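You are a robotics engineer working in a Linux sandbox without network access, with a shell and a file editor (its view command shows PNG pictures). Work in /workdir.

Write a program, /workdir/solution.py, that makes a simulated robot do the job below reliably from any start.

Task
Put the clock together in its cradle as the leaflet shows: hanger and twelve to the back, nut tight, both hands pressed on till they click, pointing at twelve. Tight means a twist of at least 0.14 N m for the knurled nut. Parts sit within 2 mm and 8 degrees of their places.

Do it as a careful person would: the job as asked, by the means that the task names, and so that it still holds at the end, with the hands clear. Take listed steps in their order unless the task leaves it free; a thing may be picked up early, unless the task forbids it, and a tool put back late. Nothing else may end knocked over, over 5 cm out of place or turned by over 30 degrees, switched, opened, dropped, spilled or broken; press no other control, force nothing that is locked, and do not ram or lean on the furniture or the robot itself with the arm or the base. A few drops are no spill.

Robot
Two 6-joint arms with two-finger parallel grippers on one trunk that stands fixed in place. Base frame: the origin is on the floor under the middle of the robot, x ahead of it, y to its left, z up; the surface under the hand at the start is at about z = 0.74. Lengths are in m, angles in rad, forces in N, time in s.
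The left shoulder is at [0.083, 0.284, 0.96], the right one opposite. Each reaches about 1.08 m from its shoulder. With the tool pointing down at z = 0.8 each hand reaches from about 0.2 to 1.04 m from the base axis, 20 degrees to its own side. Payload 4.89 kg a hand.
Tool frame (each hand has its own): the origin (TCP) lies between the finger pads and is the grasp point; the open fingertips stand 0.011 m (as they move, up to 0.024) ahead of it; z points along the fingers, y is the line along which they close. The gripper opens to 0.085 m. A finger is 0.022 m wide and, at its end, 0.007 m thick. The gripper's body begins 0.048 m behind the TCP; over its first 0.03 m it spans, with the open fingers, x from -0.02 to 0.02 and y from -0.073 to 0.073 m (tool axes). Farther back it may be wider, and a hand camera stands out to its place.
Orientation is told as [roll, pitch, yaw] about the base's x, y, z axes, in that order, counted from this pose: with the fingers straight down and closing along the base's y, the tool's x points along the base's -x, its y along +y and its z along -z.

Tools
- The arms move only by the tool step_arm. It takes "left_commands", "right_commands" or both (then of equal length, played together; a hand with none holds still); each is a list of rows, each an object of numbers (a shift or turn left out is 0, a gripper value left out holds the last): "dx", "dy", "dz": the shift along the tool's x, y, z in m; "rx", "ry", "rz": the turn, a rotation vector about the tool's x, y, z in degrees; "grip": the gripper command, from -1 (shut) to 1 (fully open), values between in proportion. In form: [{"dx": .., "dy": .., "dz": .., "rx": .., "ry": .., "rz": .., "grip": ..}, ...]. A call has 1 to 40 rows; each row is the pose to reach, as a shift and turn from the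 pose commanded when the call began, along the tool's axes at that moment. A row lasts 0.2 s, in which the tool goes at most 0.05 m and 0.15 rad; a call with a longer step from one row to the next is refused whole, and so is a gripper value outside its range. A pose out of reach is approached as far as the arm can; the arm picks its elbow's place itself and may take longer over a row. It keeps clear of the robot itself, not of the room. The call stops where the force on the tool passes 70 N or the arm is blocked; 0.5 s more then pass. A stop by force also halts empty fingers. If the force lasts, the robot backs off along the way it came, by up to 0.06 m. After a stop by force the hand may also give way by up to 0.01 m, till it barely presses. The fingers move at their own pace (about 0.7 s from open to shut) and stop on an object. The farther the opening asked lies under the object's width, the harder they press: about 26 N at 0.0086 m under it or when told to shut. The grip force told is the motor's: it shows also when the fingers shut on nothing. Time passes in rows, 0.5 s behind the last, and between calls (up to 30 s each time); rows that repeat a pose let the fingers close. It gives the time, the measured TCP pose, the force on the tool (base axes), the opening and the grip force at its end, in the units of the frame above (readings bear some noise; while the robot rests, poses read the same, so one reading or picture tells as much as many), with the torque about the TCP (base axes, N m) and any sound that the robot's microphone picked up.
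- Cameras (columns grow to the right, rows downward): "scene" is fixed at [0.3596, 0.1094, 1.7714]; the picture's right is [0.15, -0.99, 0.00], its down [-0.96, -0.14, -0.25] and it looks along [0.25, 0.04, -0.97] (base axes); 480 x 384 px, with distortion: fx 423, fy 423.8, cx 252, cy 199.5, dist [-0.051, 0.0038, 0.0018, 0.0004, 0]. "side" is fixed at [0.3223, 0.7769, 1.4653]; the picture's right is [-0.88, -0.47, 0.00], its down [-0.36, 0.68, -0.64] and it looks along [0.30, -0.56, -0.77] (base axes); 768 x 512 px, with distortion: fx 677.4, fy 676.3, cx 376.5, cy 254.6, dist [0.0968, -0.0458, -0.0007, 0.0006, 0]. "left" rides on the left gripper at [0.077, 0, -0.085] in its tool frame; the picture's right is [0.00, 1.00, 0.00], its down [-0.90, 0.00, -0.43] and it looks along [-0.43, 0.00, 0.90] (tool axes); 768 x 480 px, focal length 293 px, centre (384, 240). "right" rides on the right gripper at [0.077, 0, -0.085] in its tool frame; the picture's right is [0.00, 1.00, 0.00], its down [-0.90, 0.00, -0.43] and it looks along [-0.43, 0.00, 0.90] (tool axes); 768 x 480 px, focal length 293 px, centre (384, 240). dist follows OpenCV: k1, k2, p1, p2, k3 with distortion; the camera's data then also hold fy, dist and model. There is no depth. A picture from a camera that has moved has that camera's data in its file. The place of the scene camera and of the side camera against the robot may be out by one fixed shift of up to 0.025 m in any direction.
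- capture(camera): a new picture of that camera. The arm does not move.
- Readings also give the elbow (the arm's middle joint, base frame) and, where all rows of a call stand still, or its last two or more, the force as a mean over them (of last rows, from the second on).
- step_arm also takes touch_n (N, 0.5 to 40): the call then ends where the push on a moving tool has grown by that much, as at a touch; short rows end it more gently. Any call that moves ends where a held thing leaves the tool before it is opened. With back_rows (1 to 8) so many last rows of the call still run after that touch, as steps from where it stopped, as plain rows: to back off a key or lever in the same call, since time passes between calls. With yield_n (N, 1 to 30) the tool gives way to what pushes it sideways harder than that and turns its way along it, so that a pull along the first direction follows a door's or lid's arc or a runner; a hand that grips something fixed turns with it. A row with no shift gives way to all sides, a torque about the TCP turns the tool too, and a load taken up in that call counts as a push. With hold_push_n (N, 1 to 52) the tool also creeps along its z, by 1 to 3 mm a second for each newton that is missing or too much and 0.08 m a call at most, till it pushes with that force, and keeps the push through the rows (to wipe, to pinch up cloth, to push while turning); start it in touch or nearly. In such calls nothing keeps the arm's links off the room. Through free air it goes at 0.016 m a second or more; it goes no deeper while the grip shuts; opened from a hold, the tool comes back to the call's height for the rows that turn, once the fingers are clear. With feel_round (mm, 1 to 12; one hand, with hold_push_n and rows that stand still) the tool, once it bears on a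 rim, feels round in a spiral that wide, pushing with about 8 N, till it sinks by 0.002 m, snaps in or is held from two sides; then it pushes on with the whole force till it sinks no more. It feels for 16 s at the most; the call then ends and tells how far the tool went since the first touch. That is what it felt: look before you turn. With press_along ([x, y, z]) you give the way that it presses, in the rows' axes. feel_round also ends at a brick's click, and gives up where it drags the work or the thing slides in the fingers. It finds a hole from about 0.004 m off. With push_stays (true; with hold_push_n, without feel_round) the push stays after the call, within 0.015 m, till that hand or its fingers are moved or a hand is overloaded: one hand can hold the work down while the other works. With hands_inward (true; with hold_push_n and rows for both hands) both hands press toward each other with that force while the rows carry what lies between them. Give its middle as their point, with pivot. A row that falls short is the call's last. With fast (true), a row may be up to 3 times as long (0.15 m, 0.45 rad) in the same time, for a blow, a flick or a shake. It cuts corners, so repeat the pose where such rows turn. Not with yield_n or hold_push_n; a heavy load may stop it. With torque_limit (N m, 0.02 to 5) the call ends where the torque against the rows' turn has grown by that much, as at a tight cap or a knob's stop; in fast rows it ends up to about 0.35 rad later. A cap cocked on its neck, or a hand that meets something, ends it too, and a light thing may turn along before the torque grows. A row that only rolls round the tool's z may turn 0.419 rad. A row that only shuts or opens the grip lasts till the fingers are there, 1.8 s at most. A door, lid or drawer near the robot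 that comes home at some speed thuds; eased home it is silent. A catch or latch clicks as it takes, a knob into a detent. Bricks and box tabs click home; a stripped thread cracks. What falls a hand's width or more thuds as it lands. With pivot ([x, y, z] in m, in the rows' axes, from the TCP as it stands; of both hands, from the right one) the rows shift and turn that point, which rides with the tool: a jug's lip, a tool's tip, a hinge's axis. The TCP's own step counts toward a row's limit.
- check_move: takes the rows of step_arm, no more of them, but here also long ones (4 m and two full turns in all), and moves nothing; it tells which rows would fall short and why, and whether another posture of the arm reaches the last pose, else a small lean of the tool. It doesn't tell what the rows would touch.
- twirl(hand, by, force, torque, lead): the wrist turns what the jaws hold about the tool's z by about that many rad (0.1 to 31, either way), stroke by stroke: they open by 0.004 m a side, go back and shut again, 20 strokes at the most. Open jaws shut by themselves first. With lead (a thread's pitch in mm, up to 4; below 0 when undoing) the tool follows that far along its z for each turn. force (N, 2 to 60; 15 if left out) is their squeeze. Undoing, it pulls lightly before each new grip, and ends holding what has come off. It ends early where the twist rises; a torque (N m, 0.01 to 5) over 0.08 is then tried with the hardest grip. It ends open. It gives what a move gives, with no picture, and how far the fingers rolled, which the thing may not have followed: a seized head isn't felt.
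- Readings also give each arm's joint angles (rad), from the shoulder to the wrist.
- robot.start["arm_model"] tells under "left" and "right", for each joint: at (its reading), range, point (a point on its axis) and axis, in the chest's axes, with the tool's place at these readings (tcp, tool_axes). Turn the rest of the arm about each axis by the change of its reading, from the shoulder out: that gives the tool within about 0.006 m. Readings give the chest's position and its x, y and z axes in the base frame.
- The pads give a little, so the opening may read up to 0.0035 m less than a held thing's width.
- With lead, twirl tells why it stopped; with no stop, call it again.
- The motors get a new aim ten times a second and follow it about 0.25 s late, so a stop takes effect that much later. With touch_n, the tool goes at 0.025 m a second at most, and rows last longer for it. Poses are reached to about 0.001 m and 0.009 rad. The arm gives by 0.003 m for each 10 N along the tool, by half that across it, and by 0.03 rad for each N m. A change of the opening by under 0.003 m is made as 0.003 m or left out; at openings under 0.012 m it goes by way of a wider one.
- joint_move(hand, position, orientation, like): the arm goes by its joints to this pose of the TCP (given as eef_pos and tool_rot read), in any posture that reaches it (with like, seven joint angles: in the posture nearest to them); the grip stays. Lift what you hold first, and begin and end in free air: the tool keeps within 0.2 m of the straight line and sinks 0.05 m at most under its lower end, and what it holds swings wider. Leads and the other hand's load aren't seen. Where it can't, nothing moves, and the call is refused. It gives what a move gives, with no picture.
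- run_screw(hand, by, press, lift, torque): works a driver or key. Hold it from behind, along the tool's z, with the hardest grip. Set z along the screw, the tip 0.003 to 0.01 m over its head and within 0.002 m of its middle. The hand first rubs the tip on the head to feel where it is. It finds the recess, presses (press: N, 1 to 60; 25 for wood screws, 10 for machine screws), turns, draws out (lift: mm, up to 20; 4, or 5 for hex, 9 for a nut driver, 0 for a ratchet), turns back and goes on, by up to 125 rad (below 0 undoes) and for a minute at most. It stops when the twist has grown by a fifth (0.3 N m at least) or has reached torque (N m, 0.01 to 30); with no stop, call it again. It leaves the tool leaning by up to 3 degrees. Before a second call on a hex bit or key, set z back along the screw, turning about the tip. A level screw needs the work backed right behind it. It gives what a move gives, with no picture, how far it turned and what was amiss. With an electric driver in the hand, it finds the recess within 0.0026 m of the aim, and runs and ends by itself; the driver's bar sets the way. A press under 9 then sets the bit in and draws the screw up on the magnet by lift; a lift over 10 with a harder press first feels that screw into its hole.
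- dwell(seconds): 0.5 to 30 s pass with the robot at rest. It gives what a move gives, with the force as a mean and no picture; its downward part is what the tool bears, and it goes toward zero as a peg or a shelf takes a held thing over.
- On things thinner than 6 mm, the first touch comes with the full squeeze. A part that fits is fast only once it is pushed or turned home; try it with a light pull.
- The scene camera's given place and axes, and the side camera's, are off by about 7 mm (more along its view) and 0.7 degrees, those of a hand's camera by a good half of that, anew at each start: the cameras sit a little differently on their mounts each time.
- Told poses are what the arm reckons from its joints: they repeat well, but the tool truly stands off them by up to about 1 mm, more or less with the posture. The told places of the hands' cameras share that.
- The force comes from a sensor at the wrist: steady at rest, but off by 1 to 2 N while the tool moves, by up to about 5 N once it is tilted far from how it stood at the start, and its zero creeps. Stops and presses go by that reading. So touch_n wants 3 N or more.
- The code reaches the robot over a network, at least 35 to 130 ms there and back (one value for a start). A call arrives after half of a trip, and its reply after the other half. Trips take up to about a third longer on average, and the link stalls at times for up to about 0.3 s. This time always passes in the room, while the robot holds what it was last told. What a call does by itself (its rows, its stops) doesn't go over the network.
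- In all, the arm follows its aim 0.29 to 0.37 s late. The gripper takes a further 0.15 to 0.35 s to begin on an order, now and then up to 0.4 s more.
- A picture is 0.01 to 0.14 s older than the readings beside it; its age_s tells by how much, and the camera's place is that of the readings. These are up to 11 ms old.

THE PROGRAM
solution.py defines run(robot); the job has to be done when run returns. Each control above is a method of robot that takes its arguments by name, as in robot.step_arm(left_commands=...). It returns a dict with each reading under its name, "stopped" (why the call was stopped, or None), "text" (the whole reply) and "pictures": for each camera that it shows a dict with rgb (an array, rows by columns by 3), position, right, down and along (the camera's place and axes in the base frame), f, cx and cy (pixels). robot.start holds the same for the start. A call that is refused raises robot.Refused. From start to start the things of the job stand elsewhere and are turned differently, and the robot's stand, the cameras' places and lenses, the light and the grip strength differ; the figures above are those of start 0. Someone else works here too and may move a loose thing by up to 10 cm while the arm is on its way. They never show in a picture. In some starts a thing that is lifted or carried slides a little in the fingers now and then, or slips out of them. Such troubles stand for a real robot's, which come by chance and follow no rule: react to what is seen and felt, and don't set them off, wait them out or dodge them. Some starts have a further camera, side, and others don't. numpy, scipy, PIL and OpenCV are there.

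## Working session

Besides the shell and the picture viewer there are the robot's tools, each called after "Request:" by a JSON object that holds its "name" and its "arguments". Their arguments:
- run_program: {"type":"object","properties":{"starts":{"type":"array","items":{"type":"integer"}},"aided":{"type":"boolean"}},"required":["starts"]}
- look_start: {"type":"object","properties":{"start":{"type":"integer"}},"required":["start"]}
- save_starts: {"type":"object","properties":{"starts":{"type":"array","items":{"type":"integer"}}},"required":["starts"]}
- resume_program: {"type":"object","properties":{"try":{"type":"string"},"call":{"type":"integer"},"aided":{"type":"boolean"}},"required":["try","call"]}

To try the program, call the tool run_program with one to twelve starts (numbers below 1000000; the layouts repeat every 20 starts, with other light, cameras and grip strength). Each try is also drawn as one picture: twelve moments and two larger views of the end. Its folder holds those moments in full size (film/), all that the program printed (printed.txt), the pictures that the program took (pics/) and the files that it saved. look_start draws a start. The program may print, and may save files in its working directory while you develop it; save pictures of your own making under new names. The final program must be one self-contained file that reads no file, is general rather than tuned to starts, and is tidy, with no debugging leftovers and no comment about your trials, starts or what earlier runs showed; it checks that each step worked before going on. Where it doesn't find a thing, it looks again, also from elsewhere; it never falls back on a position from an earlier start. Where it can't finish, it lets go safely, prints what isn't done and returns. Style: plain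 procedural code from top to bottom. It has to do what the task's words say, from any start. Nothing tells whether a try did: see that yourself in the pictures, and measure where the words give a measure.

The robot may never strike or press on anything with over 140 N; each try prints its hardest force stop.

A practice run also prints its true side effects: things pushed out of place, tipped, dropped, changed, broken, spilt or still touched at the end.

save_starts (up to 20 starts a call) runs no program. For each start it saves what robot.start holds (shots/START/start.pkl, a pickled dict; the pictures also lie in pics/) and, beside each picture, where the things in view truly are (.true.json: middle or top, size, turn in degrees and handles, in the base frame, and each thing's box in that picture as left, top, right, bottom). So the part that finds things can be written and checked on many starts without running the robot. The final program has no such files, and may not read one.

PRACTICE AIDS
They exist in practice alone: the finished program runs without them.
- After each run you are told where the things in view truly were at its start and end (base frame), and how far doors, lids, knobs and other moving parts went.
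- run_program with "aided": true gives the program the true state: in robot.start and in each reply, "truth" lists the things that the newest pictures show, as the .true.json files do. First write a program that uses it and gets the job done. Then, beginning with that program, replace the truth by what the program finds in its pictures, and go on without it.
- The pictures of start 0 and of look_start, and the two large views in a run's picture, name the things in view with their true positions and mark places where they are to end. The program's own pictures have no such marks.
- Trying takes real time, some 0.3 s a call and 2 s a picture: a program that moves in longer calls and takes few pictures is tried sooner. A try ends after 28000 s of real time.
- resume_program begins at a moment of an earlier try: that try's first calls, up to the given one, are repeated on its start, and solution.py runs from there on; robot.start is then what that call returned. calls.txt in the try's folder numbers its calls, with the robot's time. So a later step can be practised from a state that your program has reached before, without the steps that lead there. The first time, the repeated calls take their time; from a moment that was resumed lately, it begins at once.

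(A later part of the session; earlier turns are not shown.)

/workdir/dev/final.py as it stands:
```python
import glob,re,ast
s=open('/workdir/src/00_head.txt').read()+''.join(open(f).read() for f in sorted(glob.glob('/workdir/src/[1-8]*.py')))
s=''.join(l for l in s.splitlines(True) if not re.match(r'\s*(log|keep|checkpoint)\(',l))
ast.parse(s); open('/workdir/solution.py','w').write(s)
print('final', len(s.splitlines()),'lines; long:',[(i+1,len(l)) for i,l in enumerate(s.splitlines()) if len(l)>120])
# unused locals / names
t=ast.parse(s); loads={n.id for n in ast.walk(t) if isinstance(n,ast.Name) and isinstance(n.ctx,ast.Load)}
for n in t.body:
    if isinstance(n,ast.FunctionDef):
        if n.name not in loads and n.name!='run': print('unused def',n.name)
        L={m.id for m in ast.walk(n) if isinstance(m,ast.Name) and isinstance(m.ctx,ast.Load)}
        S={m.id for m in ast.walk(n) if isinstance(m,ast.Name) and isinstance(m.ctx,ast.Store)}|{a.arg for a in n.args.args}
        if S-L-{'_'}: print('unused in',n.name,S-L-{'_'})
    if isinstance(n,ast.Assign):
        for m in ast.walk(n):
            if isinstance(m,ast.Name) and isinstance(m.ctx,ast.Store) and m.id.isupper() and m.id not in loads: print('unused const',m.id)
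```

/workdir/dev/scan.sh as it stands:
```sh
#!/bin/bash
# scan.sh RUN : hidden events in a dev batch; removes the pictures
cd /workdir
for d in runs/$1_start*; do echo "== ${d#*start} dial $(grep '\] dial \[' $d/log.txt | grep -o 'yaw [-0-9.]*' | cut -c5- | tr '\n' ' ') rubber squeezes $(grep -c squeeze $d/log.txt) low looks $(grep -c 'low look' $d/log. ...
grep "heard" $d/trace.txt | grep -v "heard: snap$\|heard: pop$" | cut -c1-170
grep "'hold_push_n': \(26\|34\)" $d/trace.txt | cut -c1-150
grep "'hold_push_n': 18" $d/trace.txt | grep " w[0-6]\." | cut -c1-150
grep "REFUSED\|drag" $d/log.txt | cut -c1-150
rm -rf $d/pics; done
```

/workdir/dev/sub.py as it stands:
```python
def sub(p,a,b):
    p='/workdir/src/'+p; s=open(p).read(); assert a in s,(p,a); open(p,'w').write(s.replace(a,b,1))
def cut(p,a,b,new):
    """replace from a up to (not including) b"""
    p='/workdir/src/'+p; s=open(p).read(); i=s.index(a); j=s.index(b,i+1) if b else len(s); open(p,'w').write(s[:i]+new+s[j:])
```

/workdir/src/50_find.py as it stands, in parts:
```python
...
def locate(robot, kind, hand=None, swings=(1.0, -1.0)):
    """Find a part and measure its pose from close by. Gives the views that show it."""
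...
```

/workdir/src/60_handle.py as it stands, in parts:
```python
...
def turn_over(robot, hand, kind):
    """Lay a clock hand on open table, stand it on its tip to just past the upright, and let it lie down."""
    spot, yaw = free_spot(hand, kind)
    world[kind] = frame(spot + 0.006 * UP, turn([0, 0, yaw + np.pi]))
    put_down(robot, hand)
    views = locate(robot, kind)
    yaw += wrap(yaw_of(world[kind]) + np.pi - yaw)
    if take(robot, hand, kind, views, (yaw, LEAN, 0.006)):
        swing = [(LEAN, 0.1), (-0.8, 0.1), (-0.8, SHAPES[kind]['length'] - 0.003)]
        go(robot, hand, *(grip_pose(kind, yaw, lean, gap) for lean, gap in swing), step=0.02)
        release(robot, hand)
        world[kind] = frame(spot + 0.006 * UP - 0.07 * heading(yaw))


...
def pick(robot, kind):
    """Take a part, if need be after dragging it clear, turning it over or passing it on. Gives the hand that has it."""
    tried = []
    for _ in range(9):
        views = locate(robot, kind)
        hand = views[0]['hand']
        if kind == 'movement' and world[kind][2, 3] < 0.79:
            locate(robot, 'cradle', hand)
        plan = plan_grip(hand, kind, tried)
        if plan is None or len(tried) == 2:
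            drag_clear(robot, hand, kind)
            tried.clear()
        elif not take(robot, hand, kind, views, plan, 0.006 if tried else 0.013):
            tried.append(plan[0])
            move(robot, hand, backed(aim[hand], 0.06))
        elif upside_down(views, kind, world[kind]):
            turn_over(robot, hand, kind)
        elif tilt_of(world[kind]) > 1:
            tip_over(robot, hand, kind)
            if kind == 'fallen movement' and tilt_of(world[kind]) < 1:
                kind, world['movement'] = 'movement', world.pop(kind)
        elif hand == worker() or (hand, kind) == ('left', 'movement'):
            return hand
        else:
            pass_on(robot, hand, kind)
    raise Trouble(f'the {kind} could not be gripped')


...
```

Request:
{"name": "run_program", "arguments": {"starts": [111,119,120,108,114,117], "aided": true}}

```text
start 111: the program ran to its end; ended at 1237 s after 564 calls; force stops 0; side effects: none; picture: runs/074_start111/film.png
truly, at the start (base frame, m): clock movement middle [0.801, 0.066, 0.763], turned 6.0 degrees; rubber washer middle [0.777, -0.1, 0.756], turned -96.0 degrees; poured clock face middle [0.662, 0.362, 0.818], turned -89.0 degrees; brass washer middle [0.771, -0.154, 0.756], turned -96.0 degrees; knurled nut middle [0.628, -0.28, 0.744], turned 147.0 degrees; hour hand middle [0.882, -0.136, 0.758], turned -96.0 degrees; minute hand middle [0.887, -0.197, 0.758], turned -96.0 degrees; dial rest middle [0.662, 0.362, 0.777], turned -117.0 degrees; leaflet middle [1.03, 0.23, 0.873], turned -72.0 degrees; clock parts board middle [0.839, -0.162, 0.747], turned -96.0 degrees
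truly, at the end (base frame, m): clock movement middle [0.746, 0.169, 0.825], turned -92.0 degrees; rubber washer middle [0.735, 0.17, 0.819], turned -76.0 degrees; poured clock face middle [0.735, 0.17, 0.823], turned -92.0 degrees; brass washer middle [0.735, 0.17, 0.827], turned -68.0 degrees; knurled nut middle [0.735, 0.17, 0.831], turned 163.0 degrees; hour hand middle [0.754, 0.169, 0.839], turned -93.0 degrees; minute hand middle [0.764, 0.169, 0.846], turned -91.0 degrees
[362] With the hour hand: the right arm stopped: stopped in row 14 (right hand): the held thing left the tool; the commanded pose is now the measured one.
[396] With the hour hand: the left arm stopped: stopped in row 14 (left hand): the held thing left the tool; the commanded pose is now the measured one.
[527] The minute hand did not sit right.
[554] The minute hand did not sit right.
[561] The clock is put together.

start 119: the program ran to its end; ended at 789 s after 353 calls; force stops 0; side effects: none; picture: runs/074_start119/film.png
truly, at the start (base frame, m): clock movement middle [0.71, 0.079, 0.763], turned -64.0 degrees; rubber washer middle [0.548, -0.071, 0.756], turned -73.0 degrees; poured clock face middle [0.638, 0.34, 0.818], turned -39.0 degrees; brass washer middle [0.564, -0.124, 0.756], turned -73.0 degrees; knurled nut middle [0.576, -0.283, 0.744], turned -136.0 degrees; hour hand middle [0.659, -0.063, 0.758], turned -73.0 degrees; minute hand middle [0.687, -0.117, 0.758], turned -73.0 degrees; dial rest middle [0.638, 0.34, 0.777], turned -67.0 degrees; clock parts board middle [0.629, -0.103, 0.747], turned -73.0 degrees
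truly, at the end (base frame, m): clock movement middle [0.696, 0.169, 0.825], turned -92.0 degrees; rubber washer middle [0.685, 0.17, 0.819], turned -41.0 degrees; poured clock face middle [0.685, 0.171, 0.823], turned -93.0 degrees; brass washer middle [0.685, 0.17, 0.827], turned -53.0 degrees; knurled nut middle [0.685, 0.17, 0.831], turned -121.0 degrees; hour hand middle [0.704, 0.169, 0.839], turned -93.0 degrees; minute hand middle [0.715, 0.169, 0.846], turned -91.0 degrees
[344] The minute hand did not sit right.
[351] The clock is put together.

start 120: the program ran to its end; ended at 807 s after 365 calls; force stops 0; side effects: none; picture: runs/074_start120/film.png
truly, at the start (base frame, m): clock movement middle [0.551, 0.167, 0.763], turned -178.0 degrees; rubber washer middle [0.535, -0.165, 0.756], turned -67.0 degrees; poured clock face middle [0.574, 0.388, 0.818], turned -44.0 degrees; brass washer middle [0.556, -0.215, 0.756], turned -67.0 degrees; knurled nut middle [0.595, -0.194, 0.752], turned -148.0 degrees; hour hand middle [0.645, -0.146, 0.758], turned -67.0 degrees; minute hand middle [0.678, -0.197, 0.758], turned -67.0 degrees; dial rest middle [0.574, 0.388, 0.777], turned -72.0 degrees; leaflet middle [0.905, 0.298, 0.873], turned -100.0 degrees; clock parts board middle [0.619, -0.189, 0.747], turned -67.0 degrees
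truly, at the end (base frame, m): clock movement middle [0.696, 0.169, 0.825], turned -92.0 degrees; rubber washer middle [0.685, 0.17, 0.819], turned -36.0 degrees; poured clock face middle [0.685, 0.17, 0.823], turned -93.0 degrees; brass washer middle [0.685, 0.17, 0.827], turned -81.0 degrees; knurled nut middle [0.685, 0.17, 0.831], turned -179.0 degrees; hour hand middle [0.704, 0.17, 0.839], turned -91.0 degrees; minute hand middle [0.714, 0.168, 0.846], turned -93.0 degrees; dial rest middle [0.574, 0.388, 0.777], turned -72.0 degrees
[341] The minute hand did not sit right.
[355] The minute hand did not sit right.
[362] The clock is put together.

start 108: the program ran to its end; ended at 836 s after 368 calls; force stops 0; side effects: none; picture: runs/074_start108/film.png
truly, at the start (base frame, m): clock movement middle [0.581, 0.056, 0.763], turned 30.0 degrees; rubber washer middle [0.555, -0.121, 0.756], turned -83.0 degrees; poured clock face middle [0.657, 0.432, 0.818], turned -60.0 degrees; brass washer middle [0.562, -0.175, 0.756], turned -83.0 degrees; knurled nut middle [0.751, -0.363, 0.744], turned 112.0 degrees; hour hand middle [0.666, -0.132, 0.758], turned -83.0 degrees; minute hand middle [0.684, -0.19, 0.758], turned -83.0 degrees; clock parts board middle [0.629, -0.167, 0.747], turned -83.0 degrees; dial rest middle [0.657, 0.432, 0.777], turned -88.0 degrees
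truly, at the end (base frame, m): clock movement middle [0.696, 0.17, 0.825], turned -89.0 degrees; rubber washer middle [0.686, 0.17, 0.819], turned -46.0 degrees; poured clock face middle [0.686, 0.171, 0.823], turned -90.0 degrees; brass washer middle [0.685, 0.17, 0.827], turned -46.0 degrees; knurled nut middle [0.685, 0.17, 0.831], turned 142.0 degrees; hour hand middle [0.704, 0.169, 0.839], turned -93.0 degrees; minute hand middle [0.715, 0.17, 0.846], turned -89.0 degrees; dial rest middle [0.657, 0.432, 0.777], turned -88.0 degrees
[366] The clock is put together.

start 114: the program ran to its end; ended at 1073 s after 478 calls; force stops 0; side effects: none; picture: runs/074_start114/film.png
truly, at the start (base frame, m): clock movement middle [0.853, -0.009, 0.763], turned -58.0 degrees; rubber washer middle [0.644, -0.165, 0.756], turned -96.0 degrees; poured clock face middle [0.732, 0.29, 0.818], turned -92.0 degrees; brass washer middle [0.638, -0.22, 0.756], turned -96.0 degrees; knurled nut middle [0.711, -0.388, 0.744], turned -8.0 degrees; hour hand middle [0.749, -0.202, 0.758], turned -96.0 degrees; minute hand middle [0.754, -0.262, 0.758], turned -96.0 degrees; dial rest middle [0.732, 0.29, 0.777], turned -120.0 degrees; clock parts board middle [0.706, -0.227, 0.747], turned -96.0 degrees
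truly, at the end (base frame, m): clock movement middle [0.796, 0.07, 0.825], turned -89.0 degrees; rubber washer middle [0.786, 0.07, 0.819], turned -62.0 degrees; poured clock face middle [0.785, 0.069, 0.823], turned -88.0 degrees; brass washer middle [0.785, 0.07, 0.827], turned -66.0 degrees; knurled nut middle [0.785, 0.07, 0.831], turned -4.0 degrees; hour hand middle [0.804, 0.069, 0.839], turned -90.0 degrees; minute hand middle [0.815, 0.07, 0.846], turned -89.0 degrees
[104] With the movement: the right arm stopped: stopped in row 4 (right hand): the held thing left the tool; the commanded pose is now the measured one.
[476] The clock is put together.

start 117: the program ran to its end; ended at 871 s after 376 calls; force stops 0; side effects: none; picture: runs/074_start117/film.png
truly, at the start (base frame, m): clock movement middle [0.626, 0.181, 0.763], turned -91.0 degrees; rubber washer middle [0.609, -0.179, 0.756], turned -71.0 degrees; poured clock face middle [0.715, 0.297, 0.818], turned -52.0 degrees; brass washer middle [0.626, -0.231, 0.756], turned -71.0 degrees; knurled nut middle [0.711, -0.382, 0.744], turned 91.0 degrees; hour hand middle [0.719, -0.168, 0.758], turned -71.0 degrees; minute hand middle [0.749, -0.221, 0.758], turned -71.0 degrees; dial rest middle [0.715, 0.297, 0.777], turned -80.0 degrees; clock parts board middle [0.691, -0.209, 0.747], turned -71.0 degrees
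truly, at the end (base frame, m): clock movement middle [0.746, 0.069, 0.825], turned -91.0 degrees; rubber washer middle [0.735, 0.07, 0.819], turned -30.0 degrees; poured clock face middle [0.735, 0.07, 0.823], turned -93.0 degrees; brass washer middle [0.735, 0.07, 0.827], turned -40.0 degrees; knurled nut middle [0.735, 0.07, 0.831], turned 108.0 degrees; hour hand middle [0.754, 0.069, 0.839], turned -91.0 degrees; minute hand middle [0.765, 0.068, 0.846], turned -93.0 degrees
[373] The clock is put together.
```

```bash
cd /workdir && dev/scan.sh 074; for s in 111 119 120; do echo "--- $s"; awk '/checkpoint minute/{f=1} f' runs/074_start$s/log.txt | grep -v "^\[[0-9]*\] shaft\|at depth\|locate" | cut -c1-190 | tail -32; done
```

```text
== 108 dial 0.0 1.1 0.9 0.6  rubber squeezes 1 low looks 8 pushes 0
== 111 dial 0.0 2.6 2.3 2.2 -1.8 -1.8 -1.8  rubber squeezes 2 low looks 12 pushes 0
396 step_arm l t932 p[508.2 -50.4 880.1] r[  -0.1    0.  -116.5] F[-0.5 -0.1 -0.5] w0.0 g28  | heard: thud stopped in row 14 (left hand): the held thing left the tool; th
537 step_arm l t1192 p[735.2 169.4 872.8] r[ 0.3  0.  -1.3] F[-0.3  0.3  0.4] w7.6 g0 {'touch_n': 4.0} | heard: snap stopped in row 6 (left hand): the force on the tool c
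== 114 dial 0.0 1.9 1.7 1.5  rubber squeezes 1 low looks 12 pushes 0
== 117 dial 0.0 -3.7 -3.2 -3.2  rubber squeezes 1 low looks 8 pushes 0
== 119 dial 0.0 -0.5 -0.5 -0.7 -3.0  rubber squeezes 1 low looks 6 pushes 2
== 120 dial 0.0 0.2 0.2 -0.4 -3.1 -3.2  rubber squeezes 1 low looks 6 pushes 1
--- 111
[493]       truth minute hand [539. -54. 743.] yaw -8.000 tilt 0 z [0.74, 0.746]
[495]       truth minute hand [539. -54. 743.] yaw -8.000 tilt 0 z [0.74, 0.746]
[497] side 0.805 0.750
[498] in hand minute hand [-1.   0.1 18.9] was [-0.2  0.4 18.8] [510.4 -49.9 770.8] yaw -7.3 tilt 1.6 support 0.660 0.719 slide 0.530
[498]       truth minute hand in hand [539. -53. 768.] yaw -7.000 tilt 0 z [0.765, 0.771]
[500] in hand minute hand [-0.9  0.1 18.9] was [-1.   0.1 18.9] [510.8 -20.7 781.3] yaw -7.7 tilt 3.2 support 0.738 0.771 slide 0.114
[500]       truth minute hand in hand [540. -24. 779.] yaw -7.000 tilt 0 z [0.776, 0.782]
[502] in hand minute hand [-1. -0. 19.] was [-0.9  0.1 18.9] [735.1 169.6 865.5] yaw 1.3 tilt 4.6 support 0.709 0.734 slide 0.119
[502]       truth minute hand in hand [764. 171. 863.] yaw 2.000 tilt 0 z [0.86, 0.866]
[504] lowered [ 0.1 -0.3  0.1  0.3 -1.7  3.4]
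[510]     510 step_arm l t1147 p[734.9 169.8 872.6] r[-0.1 -0.3  1.6] F[-4.7  0.7 18.3] w8.4 g0 {'hold_push_n': 18.0} | heard: snap
[520] on seat minute hand [734.7 169.3 848.7] yaw 9.8 tilt 0.0 off [-0.2 -0.   0.4] support 0.764 colour 0.943
[520]       truth minute hand [764. 175. 846.] yaw 10.000 tilt 0 z [0.843, 0.849]
[520] dial [735.  169.8 825.5] yaw 2.2 tilt 0.0
[525]     525 step_arm l t1172 p[735.1 169.8 868.4] r[-0.3  0.  16.1] F[-0.6  0.  -0.1] w14.0 g34 {'torque_limit': 0.15} | heard: pop
[527] PRINT The minute hand did not sit right.
[534] on seat minute hand [735.  169.7 848.9] yaw 2.1 tilt 3.8 off [0.2 0.4 0.6] support 0.798 colour 0.945
[534]       truth minute hand [765. 171. 843.] yaw 2.000 tilt 5 z [0.836, 0.85]
[534] dial [735.  170.1 825.6] yaw -1.8 tilt 0.0
[537]     537 step_arm l t1192 p[735.2 169.4 872.8] r[ 0.3  0.  -1.3] F[-0.3  0.3  0.4] w7.6 g0 {'touch_n': 4.0} | heard: snap stopped in row 6 (left hand): the force on the tool changed by 
[547] on seat minute hand [734.4 169.5 848.8] yaw 1.8 tilt 0.0 off [-0.6 -0.2  0.5] support 0.778 colour 0.934
[547]       truth minute hand [764. 171. 846.] yaw 2.000 tilt 0 z [0.843, 0.849]
[547] dial [734.8 169.9 825.4] yaw -1.8 tilt 0.0
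[552]     552 step_arm l t1216 p[734.5 169.9 867.6] r[ 0.   0.  13.2] F[-0.6 -0.1 -0.4] w14.0 g34 {'torque_limit': 0.15} | heard: pop
[553]     553 step_arm l t1218 p[734.5 169.9 867.6] r[ 0.   0.  13.2] F[-0.3 -0.5 -0.3] w24.0 g0  | heard: snap
[554] PRINT The minute hand did not sit right.
[561] on seat minute hand [734.5 169.5 848.9] yaw -0.8 tilt 0.0 off [ 0.1 -0.   0.6] support 0.805 colour 0.921
[561]       truth minute hand [764. 169. 846.] yaw -1.000 tilt 0 z [0.843, 0.849]
[561] dial [735.  169.9 825.6] yaw -1.8 tilt 0.0
[561] PRINT The clock is put together.
[563] miss left [1.3 0.1 1.8 0.  5.  0. ]
[564] end, real 1449.743
--- 119
[300] ==== checkpoint minute hand robot t 698.800 real 883.967
[308] low look [ 658.3 -124.7  760.7] yaw 17.3 tilt 0.0 0.798 yaw 3.015 lean 0.000
[308]       truth minute hand [ 687. -116.  758.] yaw 17.000 tilt 0 z [0.755, 0.761]
[310]       truth minute hand [ 687. -116.  758.] yaw 17.000 tilt 0 z [0.755, 0.761]
[312] side 0.772 0.678
[313] in hand minute hand [-1.   0.1 18.6] was [-0.5  0.2 18.4] [ 659.2 -124.2  786. ] yaw 16.8 tilt 2.4 support 0.681 0.756 slide 0.202
[313]       truth minute hand in hand [ 688. -116.  783.] yaw 17.000 tilt 0 z [0.78, 0.786]
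[315] in hand minute hand [-0.9 -0.  18.7] was [-1.   0.1 18.6] [658.8 -19.7 785.2] yaw 16.5 tilt 5.0 support 0.710 0.776 slide 0.230
[315]       truth minute hand in hand [688. -11. 783.] yaw 17.000 tilt 0 z [0.78, 0.786]
[317] in hand minute hand [-1.  -0.1 18.8] was [-0.9 -0.  18.7] [685.7 170.3 865.7] yaw -1.1 tilt 2.2 support 0.715 0.753 slide 0.119
[317]       truth minute hand in hand [716. 170. 866.] yaw 0.000 tilt 5 z [0.859, 0.873]
[319] lowered [ 0.2  0.1  2.6 -1.7  1.2 -1.2]
[320] pushed {'yield_n': 1.0} [ 0.6 -0.  -0.3 -3.7  7.2 -1.2]
[322] miss left [-0.6 -0.1  1.4  0.   2.   0. ]
[327]     327 step_arm l t747 p[684.4 170.  872.2] r[ 0.1 -0.3 -0.6] F[-3.4  0.8 17.4] w8.0 g0 {'hold_push_n': 18.0} | heard: snap
[337] on seat minute hand [684.6 170.2 848.5] yaw 4.1 tilt 0.0 off [-0.1  0.2  0.4] support 0.727 colour 0.952
[337]       truth minute hand [715. 172. 846.] yaw 4.000 tilt 0 z [0.843, 0.849]
[337] dial [685.  170.9 824.4] yaw -0.7 tilt 0.0
[342]     342 step_arm l t770 p[684.7 170.2 867.2] r[ 0.1  0.2 13.8] F[ 0.  -0.3  0.1] w14.1 g42 {'torque_limit': 0.15} | heard: pop
[343]     343 step_arm l t772 p[684.7 170.2 867.2] r[ 0.1  0.2 13.3] F[ 0.3 -0.1  0.2] w24.0 g0  | heard: snap
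[344] PRINT The minute hand did not sit right.
[351] on seat minute hand [684.1 170.3 848.7] yaw -1.0 tilt 0.0 off [-0.5  0.1  0.5] support 0.752 colour 0.943
[351]       truth minute hand [715. 169. 846.] yaw -1.000 tilt 0 z [0.843, 0.849]
[351] dial [684.7 170.9 824.4] yaw -3.0 tilt 0.0
[351] PRINT The clock is put together.
[353] end, real 983.265
--- 120
[297] ==== checkpoint minute hand robot t 693.000 real 886.043
[305] low look [ 650.8 -208.6  761.1] yaw 22.6 tilt 0.0 0.855 yaw 8.291 lean 0.000
[305]       truth minute hand [ 678. -197.  758.] yaw 23.000 tilt 0 z [0.755, 0.761]
[307]       truth minute hand [ 678. -197.  758.] yaw 23.000 tilt 0 z [0.755, 0.761]
[309] side 0.852 0.728
[310] in hand minute hand [-0.6  0.1 18.6] was [ 0.  -0.1 18.5] [ 651.2 -208.2  786.3] yaw 22.7 tilt 2.1 support 0.683 0.746 slide 0.411
[310]       truth minute hand in hand [ 678. -197.  783.] yaw 23.000 tilt 0 z [0.78, 0.786]
[312] in hand minute hand [-0.5  0.  18.6] was [-0.6  0.1 18.6] [652.2 -20.6 786.1] yaw 22.4 tilt 3.8 support 0.729 0.759 slide 0.090
[312]       truth minute hand in hand [679.  -9. 783.] yaw 23.000 tilt 0 z [0.78, 0.786]
[314] in hand minute hand [-0.5 -0.1 18.7] was [-0.5  0.  18.6] [686.2 169.1 865.6] yaw -0.4 tilt 4.5 support 0.715 0.718 slide 0.139
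[314]       truth minute hand in hand [715. 170. 863.] yaw 0.000 tilt 0 z [0.859, 0.866]
[316] lowered [ 0.8  0.3  3.1 -3.5  3.4 -4.4]
[317] pushed {'yield_n': 1.0} [ 0.8  0.1 -0.1 -3.5  1.4 -4.4]
[323]     323 step_arm l t740 p[684.5 169.5 872.6] r[ 0.1  0.1 -0.1] F[-4.6  1.7 18. ] w8.1 g0 {'hold_push_n': 18.0} | heard: snap
[324] miss left [ 0.1 -0.2  2.1 -2.   1.   0. ]
[334] on seat minute hand [685.1 169.4 848.7] yaw 3.0 tilt 0.0 off [0.1 0.2 0.3] support 0.784 colour 0.940
[334]       truth minute hand [715. 171. 846.] yaw 3.000 tilt 0 z [0.843, 0.849]
[334] dial [685.  169.9 825.8] yaw -0.4 tilt 0.0
[341] PRINT The minute hand did not sit right.
[348] on seat minute hand [684.8 169.8 849. ] yaw 0.4 tilt 0.0 off [-0.4  0.4  0.6] support 0.795 colour 0.928
[348]       truth minute hand [715. 170. 846.] yaw 0.000 tilt 0 z [0.843, 0.849]
[348] dial [684.8 170.3 825.8] yaw -3.1 tilt 0.0
[353]     353 step_arm l t788 p[684.3 169.8 868.1] r[-0.2 -0.1 12. ] F[ 0.7 -0.3  0.5] w14.1 g39 {'torque_limit': 0.15} | heard: pop
[354]     354 step_arm l t789 p[684.3 169.8 868.1] r[-0.2 -0.1 12. ] F[ 0.8 -0.2  0.4] w24.0 g0  | heard: snap
[355] PRINT The minute hand did not sit right.
[362] on seat minute hand [684.4 169.6 848.8] yaw -3.0 tilt 0.0 off [-0.4 -0.2  0.4] support 0.780 colour 0.923
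[362]       truth minute hand [714. 168. 846.] yaw -3.000 tilt 0 z [0.843, 0.849]
[362] dial [684.5 170.1 825.8] yaw -3.2 tilt 0.0
[362] PRINT The clock is put together.
[364] miss left [ 0.2 -0.1  1.8  2.   4.   0. ]
[365] end, real 1004.058
```

```bash
cd /workdir && cat > dev/e.py <<'E'
from sub import *
sub('60_handle.py','''    views = locate(robot, kind)
    yaw += wrap''','''    views = locate(robot, kind, hand)
    yaw += wrap''')
sub('60_handle.py','''"""Take a part, if need be after dragging it clear, turning it over or passing it on. Gives the hand that has it."""''','''"""Take a part, if need be after dragging it clear, turning it over or passing it on. Gives the hand with it."""''')
E
python3 dev/e.py; python3 dev/final.py
cat runs/0{3[5-9],4[0-3],5,6,7}*/printed.txt 2>/dev/null | sed 's/^\[[0-9]*\] //' | sed 's/in row [0-9]*//' | cut -c1-110 | sort | uniq -c | sort -rn | head -40; ls -d runs/0{3[5-9],4[0-3],5,6,7}* | wc -l
```

```text
final 1570 lines; long: []
    100 The clock is put together.
     27 The minute hand did not sit right.
     25 The hour hand did not sit right.
     15 With the hour hand: the hour hand could not be gripped.
     10 With the minute hand: the right arm stopped: stopped  (right hand): the held thing left the tool; the commande
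      8 With the movement: the right arm stopped: stopped  (right hand): the held thing left the tool; the commanded p
      7 With the nut: the nut was not found.
      7 With the nut: a pose is out of the right arm's reach.
      7 With the hour hand: the hour hand has slid in the fingers.
      6 With the rubber washer: the rubber washer has slid in the fingers.
      6 With the rubber washer: the right arm stopped: stopped  (right hand): the held thing left the tool; the comman
      6 With the rubber washer: the right arm stopped: injected drop.
      6 With the nut: the right arm stopped: stopped  (right hand): the held thing left the tool; the commanded pose i
      6 With the brass washer: the brass washer could not be gripped.
      6 The rubber washer did not sit right.
      5 With the nut: the right arm stopped: injected drop.
      5 With the hour hand: the right arm stopped: stopped  (right hand): the held thing left the tool; the commanded 
      5 With the brass washer: the right arm stopped: injected drop.
      4 With the rubber washer: the rubber washer was not found.
      4 The nut did not sit right.
      3 fitted movement ([0.696, 0.12, 0.825], -90.0, 0) mov (-90.0, 0)
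      3 With the movement: the right arm stopped: injected drop.
      3 With the movement: the movement has slipped out.
      3 With the movement: the movement has slid in the fingers.
      3 With the movement: the left arm stopped: stopped  (left hand): the held thing left the tool; the commanded pos
      3 With the movement: the fallen movement could not be gripped.
      3 With the movement: a pose is out of the right arm's reach.
      3 With the minute hand: the right arm stopped: injected drop.
      3 With the hour hand: the right arm stopped: injected drop.
      2 fitted movement ([0.696, 0.12, 0.825], -89.0, 0) mov (-89.0, 0)
      2 fitted hour hand ([0.704, 0.12, 0.839], -90.0, 0) mov (-89.0, 0)
      2 before dial ([0.685, 0.12, 0.823], -89.0, 0) mov (-89.0, 0)
      2 With the rubber washer: the rubber washer has slipped out.
      2 With the rubber washer: the rubber washer could not be gripped.
      2 With the nut: the nut does not come tight.
      2 With the minute hand: the minute hand did not click.
      2 Traceback (most recent call last):
      2 Not done: hour hand, minute hand (the hour hand could not be fitted).
      2   File "<frozen runpy>", line 88, in _run_code
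      2   File "<frozen runpy>", line 203, in _run_module_as_main
126
```

```bash
cd /workdir && cat src/30_shapes.py src/48_measure.py
```

```text
# The parts. Each has its origin in the middle of its top face and its x axis toward
# the hanger, the twelve or the tip. Outlines are given in mm.

def frame(place, axes=np.eye(3)):
    matrix = np.eye(4)
    matrix[:3, :3], matrix[:3, 3] = axes, place
    return matrix


def placed(pose, points):
    return points @ pose[:3, :3].T + pose[:3, 3]


def yaw_of(pose):
    return np.arctan2(pose[1, 0], pose[0, 0])


def tilt_of(pose):
    return np.arccos(np.clip(pose[2, 2], -1, 1))


def arc(radius, middle=(0, 0), first=0.0, last=360.0, count=24):
    angles = np.radians(np.linspace(first, last, count + 1))
    return np.c_[np.cos(angles), np.sin(angles)] * radius + middle


def rounded_square(half, radius):
    signs = ((1, 1), (-1, 1), (-1, -1), (1, -1))
    corners = [arc(radius, np.multiply(s, half - radius), 90 * i, 90 * i + 90, 6) for i, s in enumerate(signs)]
    return np.vstack(corners + [corners[0][:1]])


def trace(line, z, gap):
    """Evenly spaced points along a line, and the normals to the right of its way."""
    line = np.asarray(line, float)
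    length = np.r_[0, np.cumsum(np.linalg.norm(np.diff(line, axis=0), axis=1))]
    count = max(2, int(length[-1] / gap))
    at = (np.arange(count) + 0.5) * length[-1] / count
    points, ahead, behind = (np.c_[np.interp(at + d, length, line[:, 0]), np.interp(at + d, length, line[:, 1])]
                             for d in (0, gap / 3, -gap / 3))
    way = unit(ahead - behind)
    return np.c_[points, np.full(count, z)] / 1000, np.c_[way[:, 1], -way[:, 0], np.zeros(count)]


def wall(line, top, bottom, gap=1.0, crease=False):
    """Edges of an upright wall: its top shows where it faces away (1), its foot where it faces the camera (-1)."""
    edges = [(*trace(line, top, gap), 0 if crease else 1)]
    return edges if bottom is None else edges + [(*trace(line, bottom, gap), -1)]


def spots(lines, z=0.0, gap=2.0):
    return np.vstack([trace(line, z, gap)[0] for line in lines])


def circle(radius, middle=(0, 0)):
    return arc(radius, middle, count=72)


def leanings(yaws=(0,), lean=0.0):
    flat = [turn([0, 0, np.radians(yaw)]) for yaw in yaws]
    return np.array(flat + [Rotation.from_rotvec(lean * heading(a)).as_matrix()
                            for a in np.arange(12 if lean else 0) * np.pi / 6])


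def ring_shape(colour, outer, inner, height):
    face = spots([circle(inner + 1.8), circle((inner + outer) / 2), circle(outer - 1.6)])
    cues = [(colour, face, spots([circle(outer + 1.8), circle(outer + 3.5)]))]
    if colour != 'dark':
        cues.append((colour, face, spots([circle(1.0), circle(inner - 1.7)], gap=1.0)))
    thick = height > 3
    edges = wall(circle(outer), -0.2, 0.2 - height, 0.7, thick)
    edges += wall(circle(inner)[::-1], -0.2, None if thick else 0.2 - height, 0.7, thick)
    return {'cues': cues, 'edges': edges, 'turns': leanings(lean=0.55), 'round': True, 'height': height / 1000}


def hand_shape(colour, hole, root, waist, widest, length):
    upper = np.array([(length, 0.4), (waist, widest), (6.6, root)])
    tail = np.array([(-6.6, 3.2), (-18, 4.2), (-18, -4.2), (-6.6, -3.2)])
    blade = np.vstack([upper[::-1] * [1, -1], upper])
    hub = wall(circle(7.1), -0.2, None, 0.5, True) + wall(circle(hole)[::-1], -0.1, None, 0.6, True)
    for first in (40, 220):
        hub += wall(arc(7.1, first=first, last=first + 100), -0.2, -5.8, 0.7)[1:]
    edges, overturned = (hub + wall(blade, top, top - 1.9, 1.5) + wall(tail, top, top - 1.9) for top in (-4.0, -0.1))
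    cues = [(colour, spots([circle(5.0)]), spots([arc(10.5, first=a, last=a + 100) for a in (40, 220)]))]
    cues.append(('dark', spots([circle(hole / 4)], -0.5, 0.8), spots([circle(5.0)])))
    for first, last in ((-16, -9), (9, length / 2), (length / 2, length - 10)):
        inside = spots([[(first, y), (last, y)] for y in (-1, 1)], -3)
        cues.append((colour, inside, spots([[(first, y), (last, y)] for y in (-8.5, 8.5)], -3)))
    return {'cues': cues, 'marks': cues[2:], 'edges': edges, 'overturned': overturned,
            'turns': leanings(range(0, 360, 3)), 'height': 0.006, 'length': length / 1000}


def movement_shape():
    hanger = [(28, -8.9), (50, -8.9), (50, 8.9), (28, 8.9)]
    body = spots([rounded_square(25, 6), rounded_square(20, 5)], gap=5)
    bush = np.array([(0, 0, z / 1000) for z in range(2, 15, 2)])
    cues = [('dark', body, spots([rounded_square(37, 14)], -8, 5)), ('yellow', bush, body)]
    return {'cues': cues, 'edges': wall(rounded_square(28, 7.5), -0.3, -15.7, 1.5), 'posts': SHAFT,
            'hanger': wall(hanger, -0.5, -1.8) + wall(circle(3.9, (42, 0))[::-1], -0.5, -1.8),
            'turns': leanings(range(0, 90, 5)), 'height': 0.016}


def fallen_shape():
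    """The movement on its side or face down, with -x the way up. It is held by the upper half of its flanks."""
    return {'cues': [('dark', spots([circle(3), circle(8)]), spots([circle(48), circle(54)], gap=6))],
            'edges': movement_shape()['edges'], 'posts': SHAFT, 'turns': leanings(), 'height': 0.056,
            'handle': np.array([-0.014, 0.0, -0.008])}


def cradle_shape():
    edges, clips = wall(rounded_square(33.7, 1.5), -0.4, None, 2.0), []
    for index, signs in enumerate(((1, 1), (-1, 1), (-1, -1), (1, -1))):
        inner, middle, outer = (arc(r, np.multiply(signs, 20.8), 90 * index, 90 * index + 90) for r in (7.7, 9.7, 11.7))
        edges += wall(np.vstack([outer, inner[::-1], outer[:1]]), 7, 0, 0.8)
        clips.append(middle)
    top = spots([rounded_square(8, 4), rounded_square(20, 14), circle(25)], gap=5)
    return {'cues': [('wood', top, spots([clip], 6.5)) for clip in clips], 'edges': edges,
            'turns': leanings(range(-45, 45, 3))}


def dial_shape():
    hours = [80 * heading(np.pi / 6 * hour)[:2] for hour in range(1, 12)]
    between = [80 * heading(np.pi / 6 * (hour + 0.5))[:2] for hour in range(12)]
    edges = wall(circle(89.9), -0.3, -5.7, 6.0)
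    for dot in hours:
        edges += wall(circle(2.7, dot), 0, None, 1.2, True)
    gaps = spots([circle(1.0, middle) for middle in between], gap=3)
    cues = [('blue', spots([circle(86), circle(74)], gap=8), spots([circle(96), circle(100)], -3, 8))]
    marks = [('yellow', spots([circle(0.8, dot) for dot in hours], gap=2), gaps),
             ('yellow', spots([[(73, -4), (73, 4), (75, 3), (75, -3)]], gap=1.5), gaps)]
    return {'cues': cues, 'marks': marks, 'edges': edges, 'turns': leanings(), 'height': 0.006}


SHAFT = [(0.0039, 0.002, 0.014), (0.0026, 0.0185, 0.023), (0.00175, 0.0255, 0.029)]    # radius, from, to
STEPS = ('movement', 'rubber washer', 'dial', 'brass washer', 'nut', 'hour hand', 'minute hand')
WASHERS = ('rubber washer', 'brass washer')
HANDS = ('hour hand', 'minute hand')
SHAPES = {'cradle': cradle_shape(), 'dial': dial_shape(),
          'movement': movement_shape(), 'fallen movement': fallen_shape(),
          'rubber washer': ring_shape('dark', 13, 4.4, 2), 'brass washer': ring_shape('yellow', 10.5, 4.4, 1.6),
          'nut': ring_shape('pale', 10.4, 4.2, 7),
          'hour hand': hand_shape('yellow', 2.9, 3.3, 35, 5.2, 53),
          'minute hand': hand_shape('pale', 2.0, 3.1, 50, 3.9, 75)}


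def sightings(views, kind, levels):
    """Poses of a part in these distant views, the likeliest first. On a small part, two views have to agree."""
    seen, reach = [], 0.42 if kind == 'dial' else 0.33
    for number, view in enumerate(views):
        ahead = view['place'] - 0.03 * view['axes'][:, 0]
        for level in levels:
            seen += [(score, number, pose) for score, pose in detect(view, kind, np.r_[ahead[:2], level], reach, 16)]
    ranked = []
    for own, _, pose in seen:
        scores = np.zeros(len(views))
        for score, number, other in seen:
            if np.linalg.norm(other[:3, 3] - pose[:3, 3]) < 0.012:
                scores[number] = max(scores[number], score)
        third, second = np.sort(scores)[-3:-1]
        if (own if kind == 'dial' else second) > 0.5 and own == scores.max():
            ranked.append((own + second + 0.3 * third, pose))
    return [pose for _, pose in sorted(ranked, key=lambda item: -item[0])]


def agreement(views, cues, places, turns):
    return np.mean([likeness(view, cues, places, turns) for view in views], 0)


def refine(views, kind, pose):
    """Fit a part to close views, lying flat unless it clearly leans. Gives its pose and the share of edges met."""
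    shape = SHAPES[kind]
    edges, posts = shape['edges'], shape.get('posts', [])
    spin = 1e-5 if shape.get('round') else 0.1
    flat = frame(pose[:3, 3], turn([0, 0, yaw_of(pose)]))
    flat = fit(views, edges, posts, snap(views, edges, posts, flat, 0.002, 0.002), [0.003] * 3 + [1e-5, 1e-5, spin])
    free = fit(views, edges, posts, snap(views, edges, posts, pose, 0.002, 0.002), [0.003] * 3 + [0.2, 0.2, spin])
    return free if tilt_of(free[0]) > (0.2 if shape.get('round') else 0.05) and free[1] > flat[1] + 0.04 else flat


def orient(views, kind, pose):
    """Turn a pose so that its x axis points to the dial's twelve, a hand's tip or the movement's hanger."""
    shape = SHAPES[kind]
    if 'marks' in shape:
        turns = pose[:3, :3] @ leanings(np.arange(0, 360, 0.5))
        scores = agreement(views, shape['marks'], np.tile(pose[:3, 3], (len(turns), 1)), turns)
        return frame(pose[:3, 3], turns[scores.argmax()])
    if 'hanger' in shape:
        poses = [pose @ frame(np.zeros(3), quarter) for quarter in leanings(range(0, 360, 90))]
        return max(poses, key=lambda at: fit(views, shape['hanger'], [], at, [1e-4] * 6, reaches=(1.5,))[1])
    return pose


def upside_down(views, kind, pose):
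    """Whether a clock hand's blade shows level with the top of its hub, instead of with its foot."""
    if 'overturned' not in SHAPES[kind]:
        return False
    spread = [0.003] * 3 + [0.1] * 3
    right, wrong = (fit(views, SHAPES[kind][side], [], pose, spread)[1] for side in ('edges', 'overturned'))
    log('side', right, wrong)
    return wrong > right + 0.02


def fit_fallen(views, middle):
    """Fit the movement about its middle, standing on a side or resting on its pin, whichever way it may point."""
    edges = SHAPES['fallen movement']['edges']
    fits = []
    for axes in (turn(np.radians([0, tilt, yaw])) for tilt in (90, 131) for yaw in range(0, 360, 12)):
        start = snap(views, edges, SHAFT, frame(middle + 0.008 * axes[:, 2], axes), 0.0081, 0.0081, 0.0016)
        fits.append(fit(views, edges, SHAFT, start, [0.003] * 3 + [0.05, 0.05, 0.1]))
    return max(fits, key=lambda found: found[1])


def rubber_shows(views, seat):
    """On the black movement, the rubber washer shows only as a darker line: its rim on the side of the camera."""
    middles = seat[:3, 3] + np.array([(x, y, -3) for x in range(-4, 5) for y in range(-4, 5)]) * 0.0004
    depths = []
    for view in views:
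        toward = camera(view)[0] - seat[:3, 3]
        ways = np.array([heading(np.arctan2(toward[1], toward[0]) + angle) for angle in np.linspace(-1.4, 1.4, 40)])
        inner, rim, outer = (sample(channel(view, 'dark'), project(view, middles[:, None] + radius * ways))
                             for radius in (0.0115, 0.013, 0.0145))
        depths.append(rim - np.maximum(inner, outer))
    log('rubber line', np.median(np.hstack(depths), axis=1).max())
    return np.median(np.hstack(depths), axis=1).max() > 0.08


def measure(views, kind, middle, reach):
    """The pose of a part within reach of middle, from close views from different sides, or None."""
    cues = SHAPES[kind]['cues']
    best, merit = None, 0.35
    for view in views:
        for _, pose in detect(view, kind, middle, reach, 6)[:2]:
            ray = unit(pose[:3, 3] - camera(view)[0])
            places = pose[:3, 3] + np.arange(-0.024, 0.0241, 0.001)[:, None] * ray
            scores = agreement(views, cues, places, np.tile(pose[:3, :3], (len(places), 1, 1)))
            if scores.max() < 0.3:
                continue
            if kind == 'fallen movement':
                pose, support = fit_fallen(views, pose[:3, 3])
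            else:
                pose = frame(places[scores.argmax()], pose[:3, :3])
                pose, support = refine(views, kind, orient(views, kind, pose) if kind == 'dial' else pose)
            worth = support * max(0, agreement(views, cues, pose[None, :3, 3], pose[None, :3, :3])[0]) ** 0.5
            if worth > merit:
                best, merit = pose, worth
    return orient(views, kind, best) if kind == 'movement' and best is not None else best
```

```bash
cd /workdir && cat src/40_vision.py dev/inj.py dev/inj2.py; grep -l "nut was not found" runs/*/printed.txt
```

```text
def channel(view, name):
    """A picture of one colour quality, scaled so that a clear difference is about 2."""
    if name not in view:
        red, green, blue = cv2.split(cv2.GaussianBlur(colours(view), (0, 0), 0.6))
        most = np.maximum(np.maximum(red, green), blue) + 0.05
        if name == 'dark':
            view[name] = -np.log(most) / 0.14
        elif name == 'pale':
            view[name] = np.log(np.minimum(np.minimum(red, green), blue) + 0.05) / 0.06
        elif name == 'yellow':
            view[name] = np.clip(np.minimum(2 * green - red - blue, red - blue) / most, 0, 0.25) / 0.04
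        elif name == 'blue':
            view[name] = np.clip((blue - red) / most, 0, 0.16) / 0.04
        else:
            view[name] = np.clip((red - blue) / most, 0, 0.4) / 0.07
    return view[name]


def likeness(view, cues, places, turns):
    """For each pose, how well the colours on and beside the part differ as they should (1 at best)."""
    scores = []
    for name, on, off in cues:
        pixels = project(view, places[:, None] + np.vstack([on, off]) @ turns.transpose(0, 2, 1))
        values = sample(channel(view, name), pixels)
        seen = sample(clear_of_gripper(view), pixels) > 250
        level = (values[:, :len(on)].mean(1) + values[:, len(on):].mean(1)) / 2
        votes = np.tanh(values - level[:, None]) * seen
        scores.append((votes[:, :len(on)].mean(1) - votes[:, len(on):].mean(1)) / 2)
    return (np.min(scores, 0) + np.mean(scores, 0)) / 2


def candidates(view, cues, middle, reach, count):
    """Places on the level of middle where the part's colours, averaged over all its turns, fit best."""
    name, on, off = cues[0]
    size = np.linalg.norm(off[:, :2], axis=1).max()
    cell = np.clip(size / 16, 0.001, 0.002)
    steps = np.arange(-int(reach / cell), int(reach / cell) + 1) * cell
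    grid = middle + steps[:, None, None] * [1, 0, 0] + steps[None, :, None] * [0, 1, 0]
    pixels = project(view, grid)
    span = np.arange(-int(size / cell) - 2, int(size / cell) + 3) * cell
    radii = np.hypot(span[:, None], span[None, :])
    weights = []
    for points in (on, off):
        weight = np.exp(-((radii[..., None] - np.linalg.norm(points[:, :2], axis=1)) / cell) ** 2).sum(2)
        weights.append((weight / weight.sum()).astype(np.float32))
    plan = sample(channel(view, name), pixels)
    inside, outside = (cv2.filter2D(plan, -1, weight) for weight in weights)
    unrest = np.sqrt(np.maximum(cv2.filter2D(plan * plan, -1, weights[0]) - inside ** 2, 0))
    score = (inside - outside) / (unrest + 1.5)
    score[cv2.filter2D((sample(clear_of_gripper(view), pixels) > 250).astype(np.float32), -1, weights[0]) < 0.7] = 0
    peaks = np.argwhere((score == cv2.dilate(score, np.ones((9, 9)))) & (score > 0.25))
    peaks = sorted(peaks, key=lambda peak: -score[tuple(peak)])[:count]
    return [grid[tuple(peak)] for peak in peaks], cell


def detect(view, kind, middle, reach, count=8):
    """Likely poses of a part in one view, as (score, pose), the best first."""
    shape = SHAPES[kind]
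    places, cell = candidates(view, shape['cues'], middle, reach, count)
    around = np.array([(x, y, 0) for x in range(-2, 3) for y in range(-2, 3)])
    found = []
    for place in places:
        turns = shape['turns']
        for step in (2.0 * cell, cell, 0.4 * cell):
            pairs = np.array([(a, t) for a in range(len(around)) for t in range(len(turns))])
            scores = likeness(view, shape['cues'], place + step * around[pairs[:, 0]], turns[pairs[:, 1]])
            order = pairs[np.argsort(-scores)]
            place, turns = place + step * around[order[0, 0]], turns[list(dict.fromkeys(order[:, 1]))[:6]]
        found.append((scores.max(), frame(place, turns[0])))
    return sorted(found, key=lambda item: -item[0])


def shown_edges(view, edges, posts, pose):
    """The points of the part's edges that this view can show, and the ways in which the edges run there."""
    eye = pose[:3, :3].T @ (camera(view)[0] - pose[:3, 3])
    points, ways = [], []
    for spot, normal, side in edges:
        keep = side * eye[2] * np.sum((eye - spot) * normal, axis=1) <= 0
        points.append(spot[keep])
        ways.append(np.cross(UP, normal[keep]))
    for radius, low, high in posts:
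        heights = np.arange(low, high, 0.0005)[:, None]
        for sign in (-1, 1):
            points.append(sign * radius * unit(np.cross(UP, eye)) + heights * UP)
            ways.append(np.ones_like(heights) * UP)
    return np.vstack(points), np.vstack(ways)


def drawn_edges(view, edges, posts, pose):
    """The part's edge points that no finger hides, with their pixels and their normals in the picture."""
    points, ways = shown_edges(view, edges, posts, pose)
    pixels = project(view, placed(pose, points))
    along = unit(project(view, placed(pose, points + 1e-4 * ways)) - pixels)
    keep = sample(clear_of_gripper(view), pixels) > 250
    return points[keep], pixels[keep], along[keep, ::-1] * [1, -1]


def contrast(view, pixels, normal):
    """How much the colour changes across these pixels."""
    if 'smooth' not in view:
        view['smooth'] = cv2.GaussianBlur(colours(view), (0, 0), 0.6)
    ahead, behind = (sample(view['smooth'], pixels + side * normal) for side in (0.75, -0.75))
    return np.linalg.norm(ahead - behind, axis=-1) / (np.linalg.norm(ahead + behind, axis=-1) ** 0.5 + 0.1)


def snap(views, edges, posts, pose, reach, depth=0.0, step=0.0005):
    """Shift a pose, by reach within the part's plane and by depth out of it, to where its edges meet most contrast."""
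    across, up = (np.arange(-int(far / step), int(far / step) + 1) * step for far in (reach, depth))
    shifts = np.array([(x, y, z) for x in across for y in across for z in up])
    score = -np.linalg.norm(shifts, axis=1)
    for view in views:
        points, _, normal = drawn_edges(view, edges, posts, pose)
        if len(points):
            every = len(points) // 150 + 1
            pixels = project(view, placed(pose, points[::every] + shifts[:, None]))
            score += np.tanh(contrast(view, pixels, normal[::every]) / 0.08).mean(1)
    return pose @ frame(shifts[score.argmax()])


def find_edges(view, edges, posts, pose, reach):
    """Look across each expected edge for the real one. Gives the points seen, their pixels, normals and strengths."""
    points, pixels, normal = drawn_edges(view, edges, posts, pose)
    if not len(points):
        return points, pixels, normal, np.zeros(0)
    offsets = np.arange(-reach - 0.25, reach + 0.26, 0.25)
    slope = contrast(view, pixels[:, None] + offsets[:, None] * normal[:, None], normal[:, None])
    peak = (slope[:, 1:-1] >= slope[:, :-2]) & (slope[:, 1:-1] > slope[:, 2:])
    merit = peak * slope[:, 1:-1] * np.exp(-(offsets[1:-1] / reach) ** 2)
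    rows, best = np.arange(len(points)), merit.argmax(1) + 1
    before, top, after = slope[rows, best - 1], slope[rows, best], slope[rows, best + 1]
    offset = offsets[best] + 0.125 * np.clip((after - before) / np.maximum(2 * top - before - after, 1e-6), -1, 1)
    strength = np.clip((top - 0.012) / 0.04, 0, 1) * peak.any(1)
    return points, pixels + offset[:, None] * normal, normal, strength


def nudged(pose, change, axes):
    return frame(pose[:3, 3] + axes @ change[:3], Rotation.from_rotvec(axes @ change[3:]).as_matrix() @ pose[:3, :3])


def fit(views, edges, posts, start, spread, axes=np.eye(3), reaches=(4, 3, 2, 1.5)):
    """Refine a pose till the part's edges lie on those in the views.

    spread tells how far start may be off, along and about axes. Gives the pose and the share of edges met.
    """
    change, pose, support = np.zeros(6), start, 0.0
    for reach in reaches:
        hits = [find_edges(view, edges, posts, pose, reach) for view in views]
        strength = np.concatenate([hit[3] for hit in hits])
        if len(strength) < 12:
            return start, 0.0

        def misses(trial):
            at = nudged(start, trial, axes)
            return np.concatenate([np.sum((project(view, placed(at, points)) - pixels) * normal, axis=1)
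                                   for view, (points, pixels, normal, _) in zip(views, hits)])

        for _ in range(4):
            miss = misses(change)
            slopes = np.column_stack([(misses(change + step) - miss) / 1e-6 for step in np.eye(6) * 1e-6])
            weight = strength / (1 + (miss / (0.3 * reach)) ** 2)
            stiffness = slopes.T @ (slopes * weight[:, None]) + np.diag(1 / np.square(spread))
            change = change - np.linalg.solve(stiffness, slopes.T @ (weight * miss) + change / np.square(spread))
        pose = nudged(start, change, axes)
        support = np.mean(strength * np.exp(-(misses(change) / 0.9) ** 2))
    return pose, support
def show(robot, kind, *a):
    look(robot, 'right'); t=Proxy.truth.get(kind); m=Proxy.truth.get('movement')
    builtins.print('[%d]' % Proxy.n, *a, kind, t and (t['centre'],t['yaw'],t['tilt']), 'mov', m and (m['yaw'], m['tilt']))
    return t
def drop_at(robot, kind, place, yaw=0.0, pitch=0.0, roll=0.0, rel=False):
    """dev: carry the part to a place and let it fall; then react as to a slip"""
    hand = pick(robot, kind)
    try:
        if rel: place, yaw = aim[hand][:3] + place, aim[hand][5] + yaw
        travel(robot, hand, tool_pose(place, yaw, pitch, roll), place[2] if rel else 0.89)
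        set_jaws(robot, hand, 0.04); robot.dwell(seconds=2)
        go(robot, hand, tool_pose(np.r_[place[:2], max(place[2], 0.88)]))
    except Trouble as e: builtins.print('real', e)
    show(robot, kind, 'dropped')
    let_go(robot)
def fit_show(robot, kind):
    try: fit_part(robot, kind)
    except Trouble as e: builtins.print('FAILED', e)
    show(robot, kind, 'fitted')
_restore = None
def add_board():
    world.setdefault('board', frame(np.mean([world[k][:3, 3] for k in HANDS], 0) - 0.03 * world['hour hand'][:3, 0]))

# dev: open the jaws at a random point of each part's first carry
DROPS = dict.fromkeys(['movement', 'rubber washer', 'brass washer', 'nut', 'hour hand', 'minute hand'])
RNG = []
_play = play
def play(robot, hand, poses, **options):
    kind = carried.get(hand, (None,))[0]
    if not RNG: RNG.append(np.random.default_rng(int(np.asarray(robot.start['pictures']['right']['rgb']).sum()) + SEED))
    if kind in DROPS and not options and len(poses) <= 20:
        if DROPS[kind] is None:
            DROPS[kind] = RNG[0].uniform(0.03, np.linalg.norm(aim[hand][:2] - world['cradle'][:2, 3]) + 0.11)
        prev = aim[hand]
        for i, p in enumerate(poses):
            DROPS[kind] -= np.linalg.norm(p[:3] - prev[:3]); prev = p
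            if DROPS[kind] < 0:
                del DROPS[kind]
                j = max(0, i - 2); part = poses[:j + 4]; rows = rows_for(hand, part)
                for r in rows[j:]: r['grip'] = 2 * (GRIPS[kind][0] + 0.012) / FULL_OPENING - 1
                note(robot.step_arm(**{hand + '_commands': rows})); aim[hand] = read_pose(hand)
                robot.dwell(seconds=2)
                look(robot, hand); t = Proxy.truth.get(kind)
                log('INJECT', kind, 'at', (aim[hand][:3] - world['cradle'][:3, 3]) * 1000, 'lies', t and (np.array(t['centre']) - world['cradle'][:3, 3]) * 1000, t and t['tilt'])
                return 'injected drop'
    return _play(robot, hand, poses, **options)
SEED = 0
runs/058_start69/printed.txt
```

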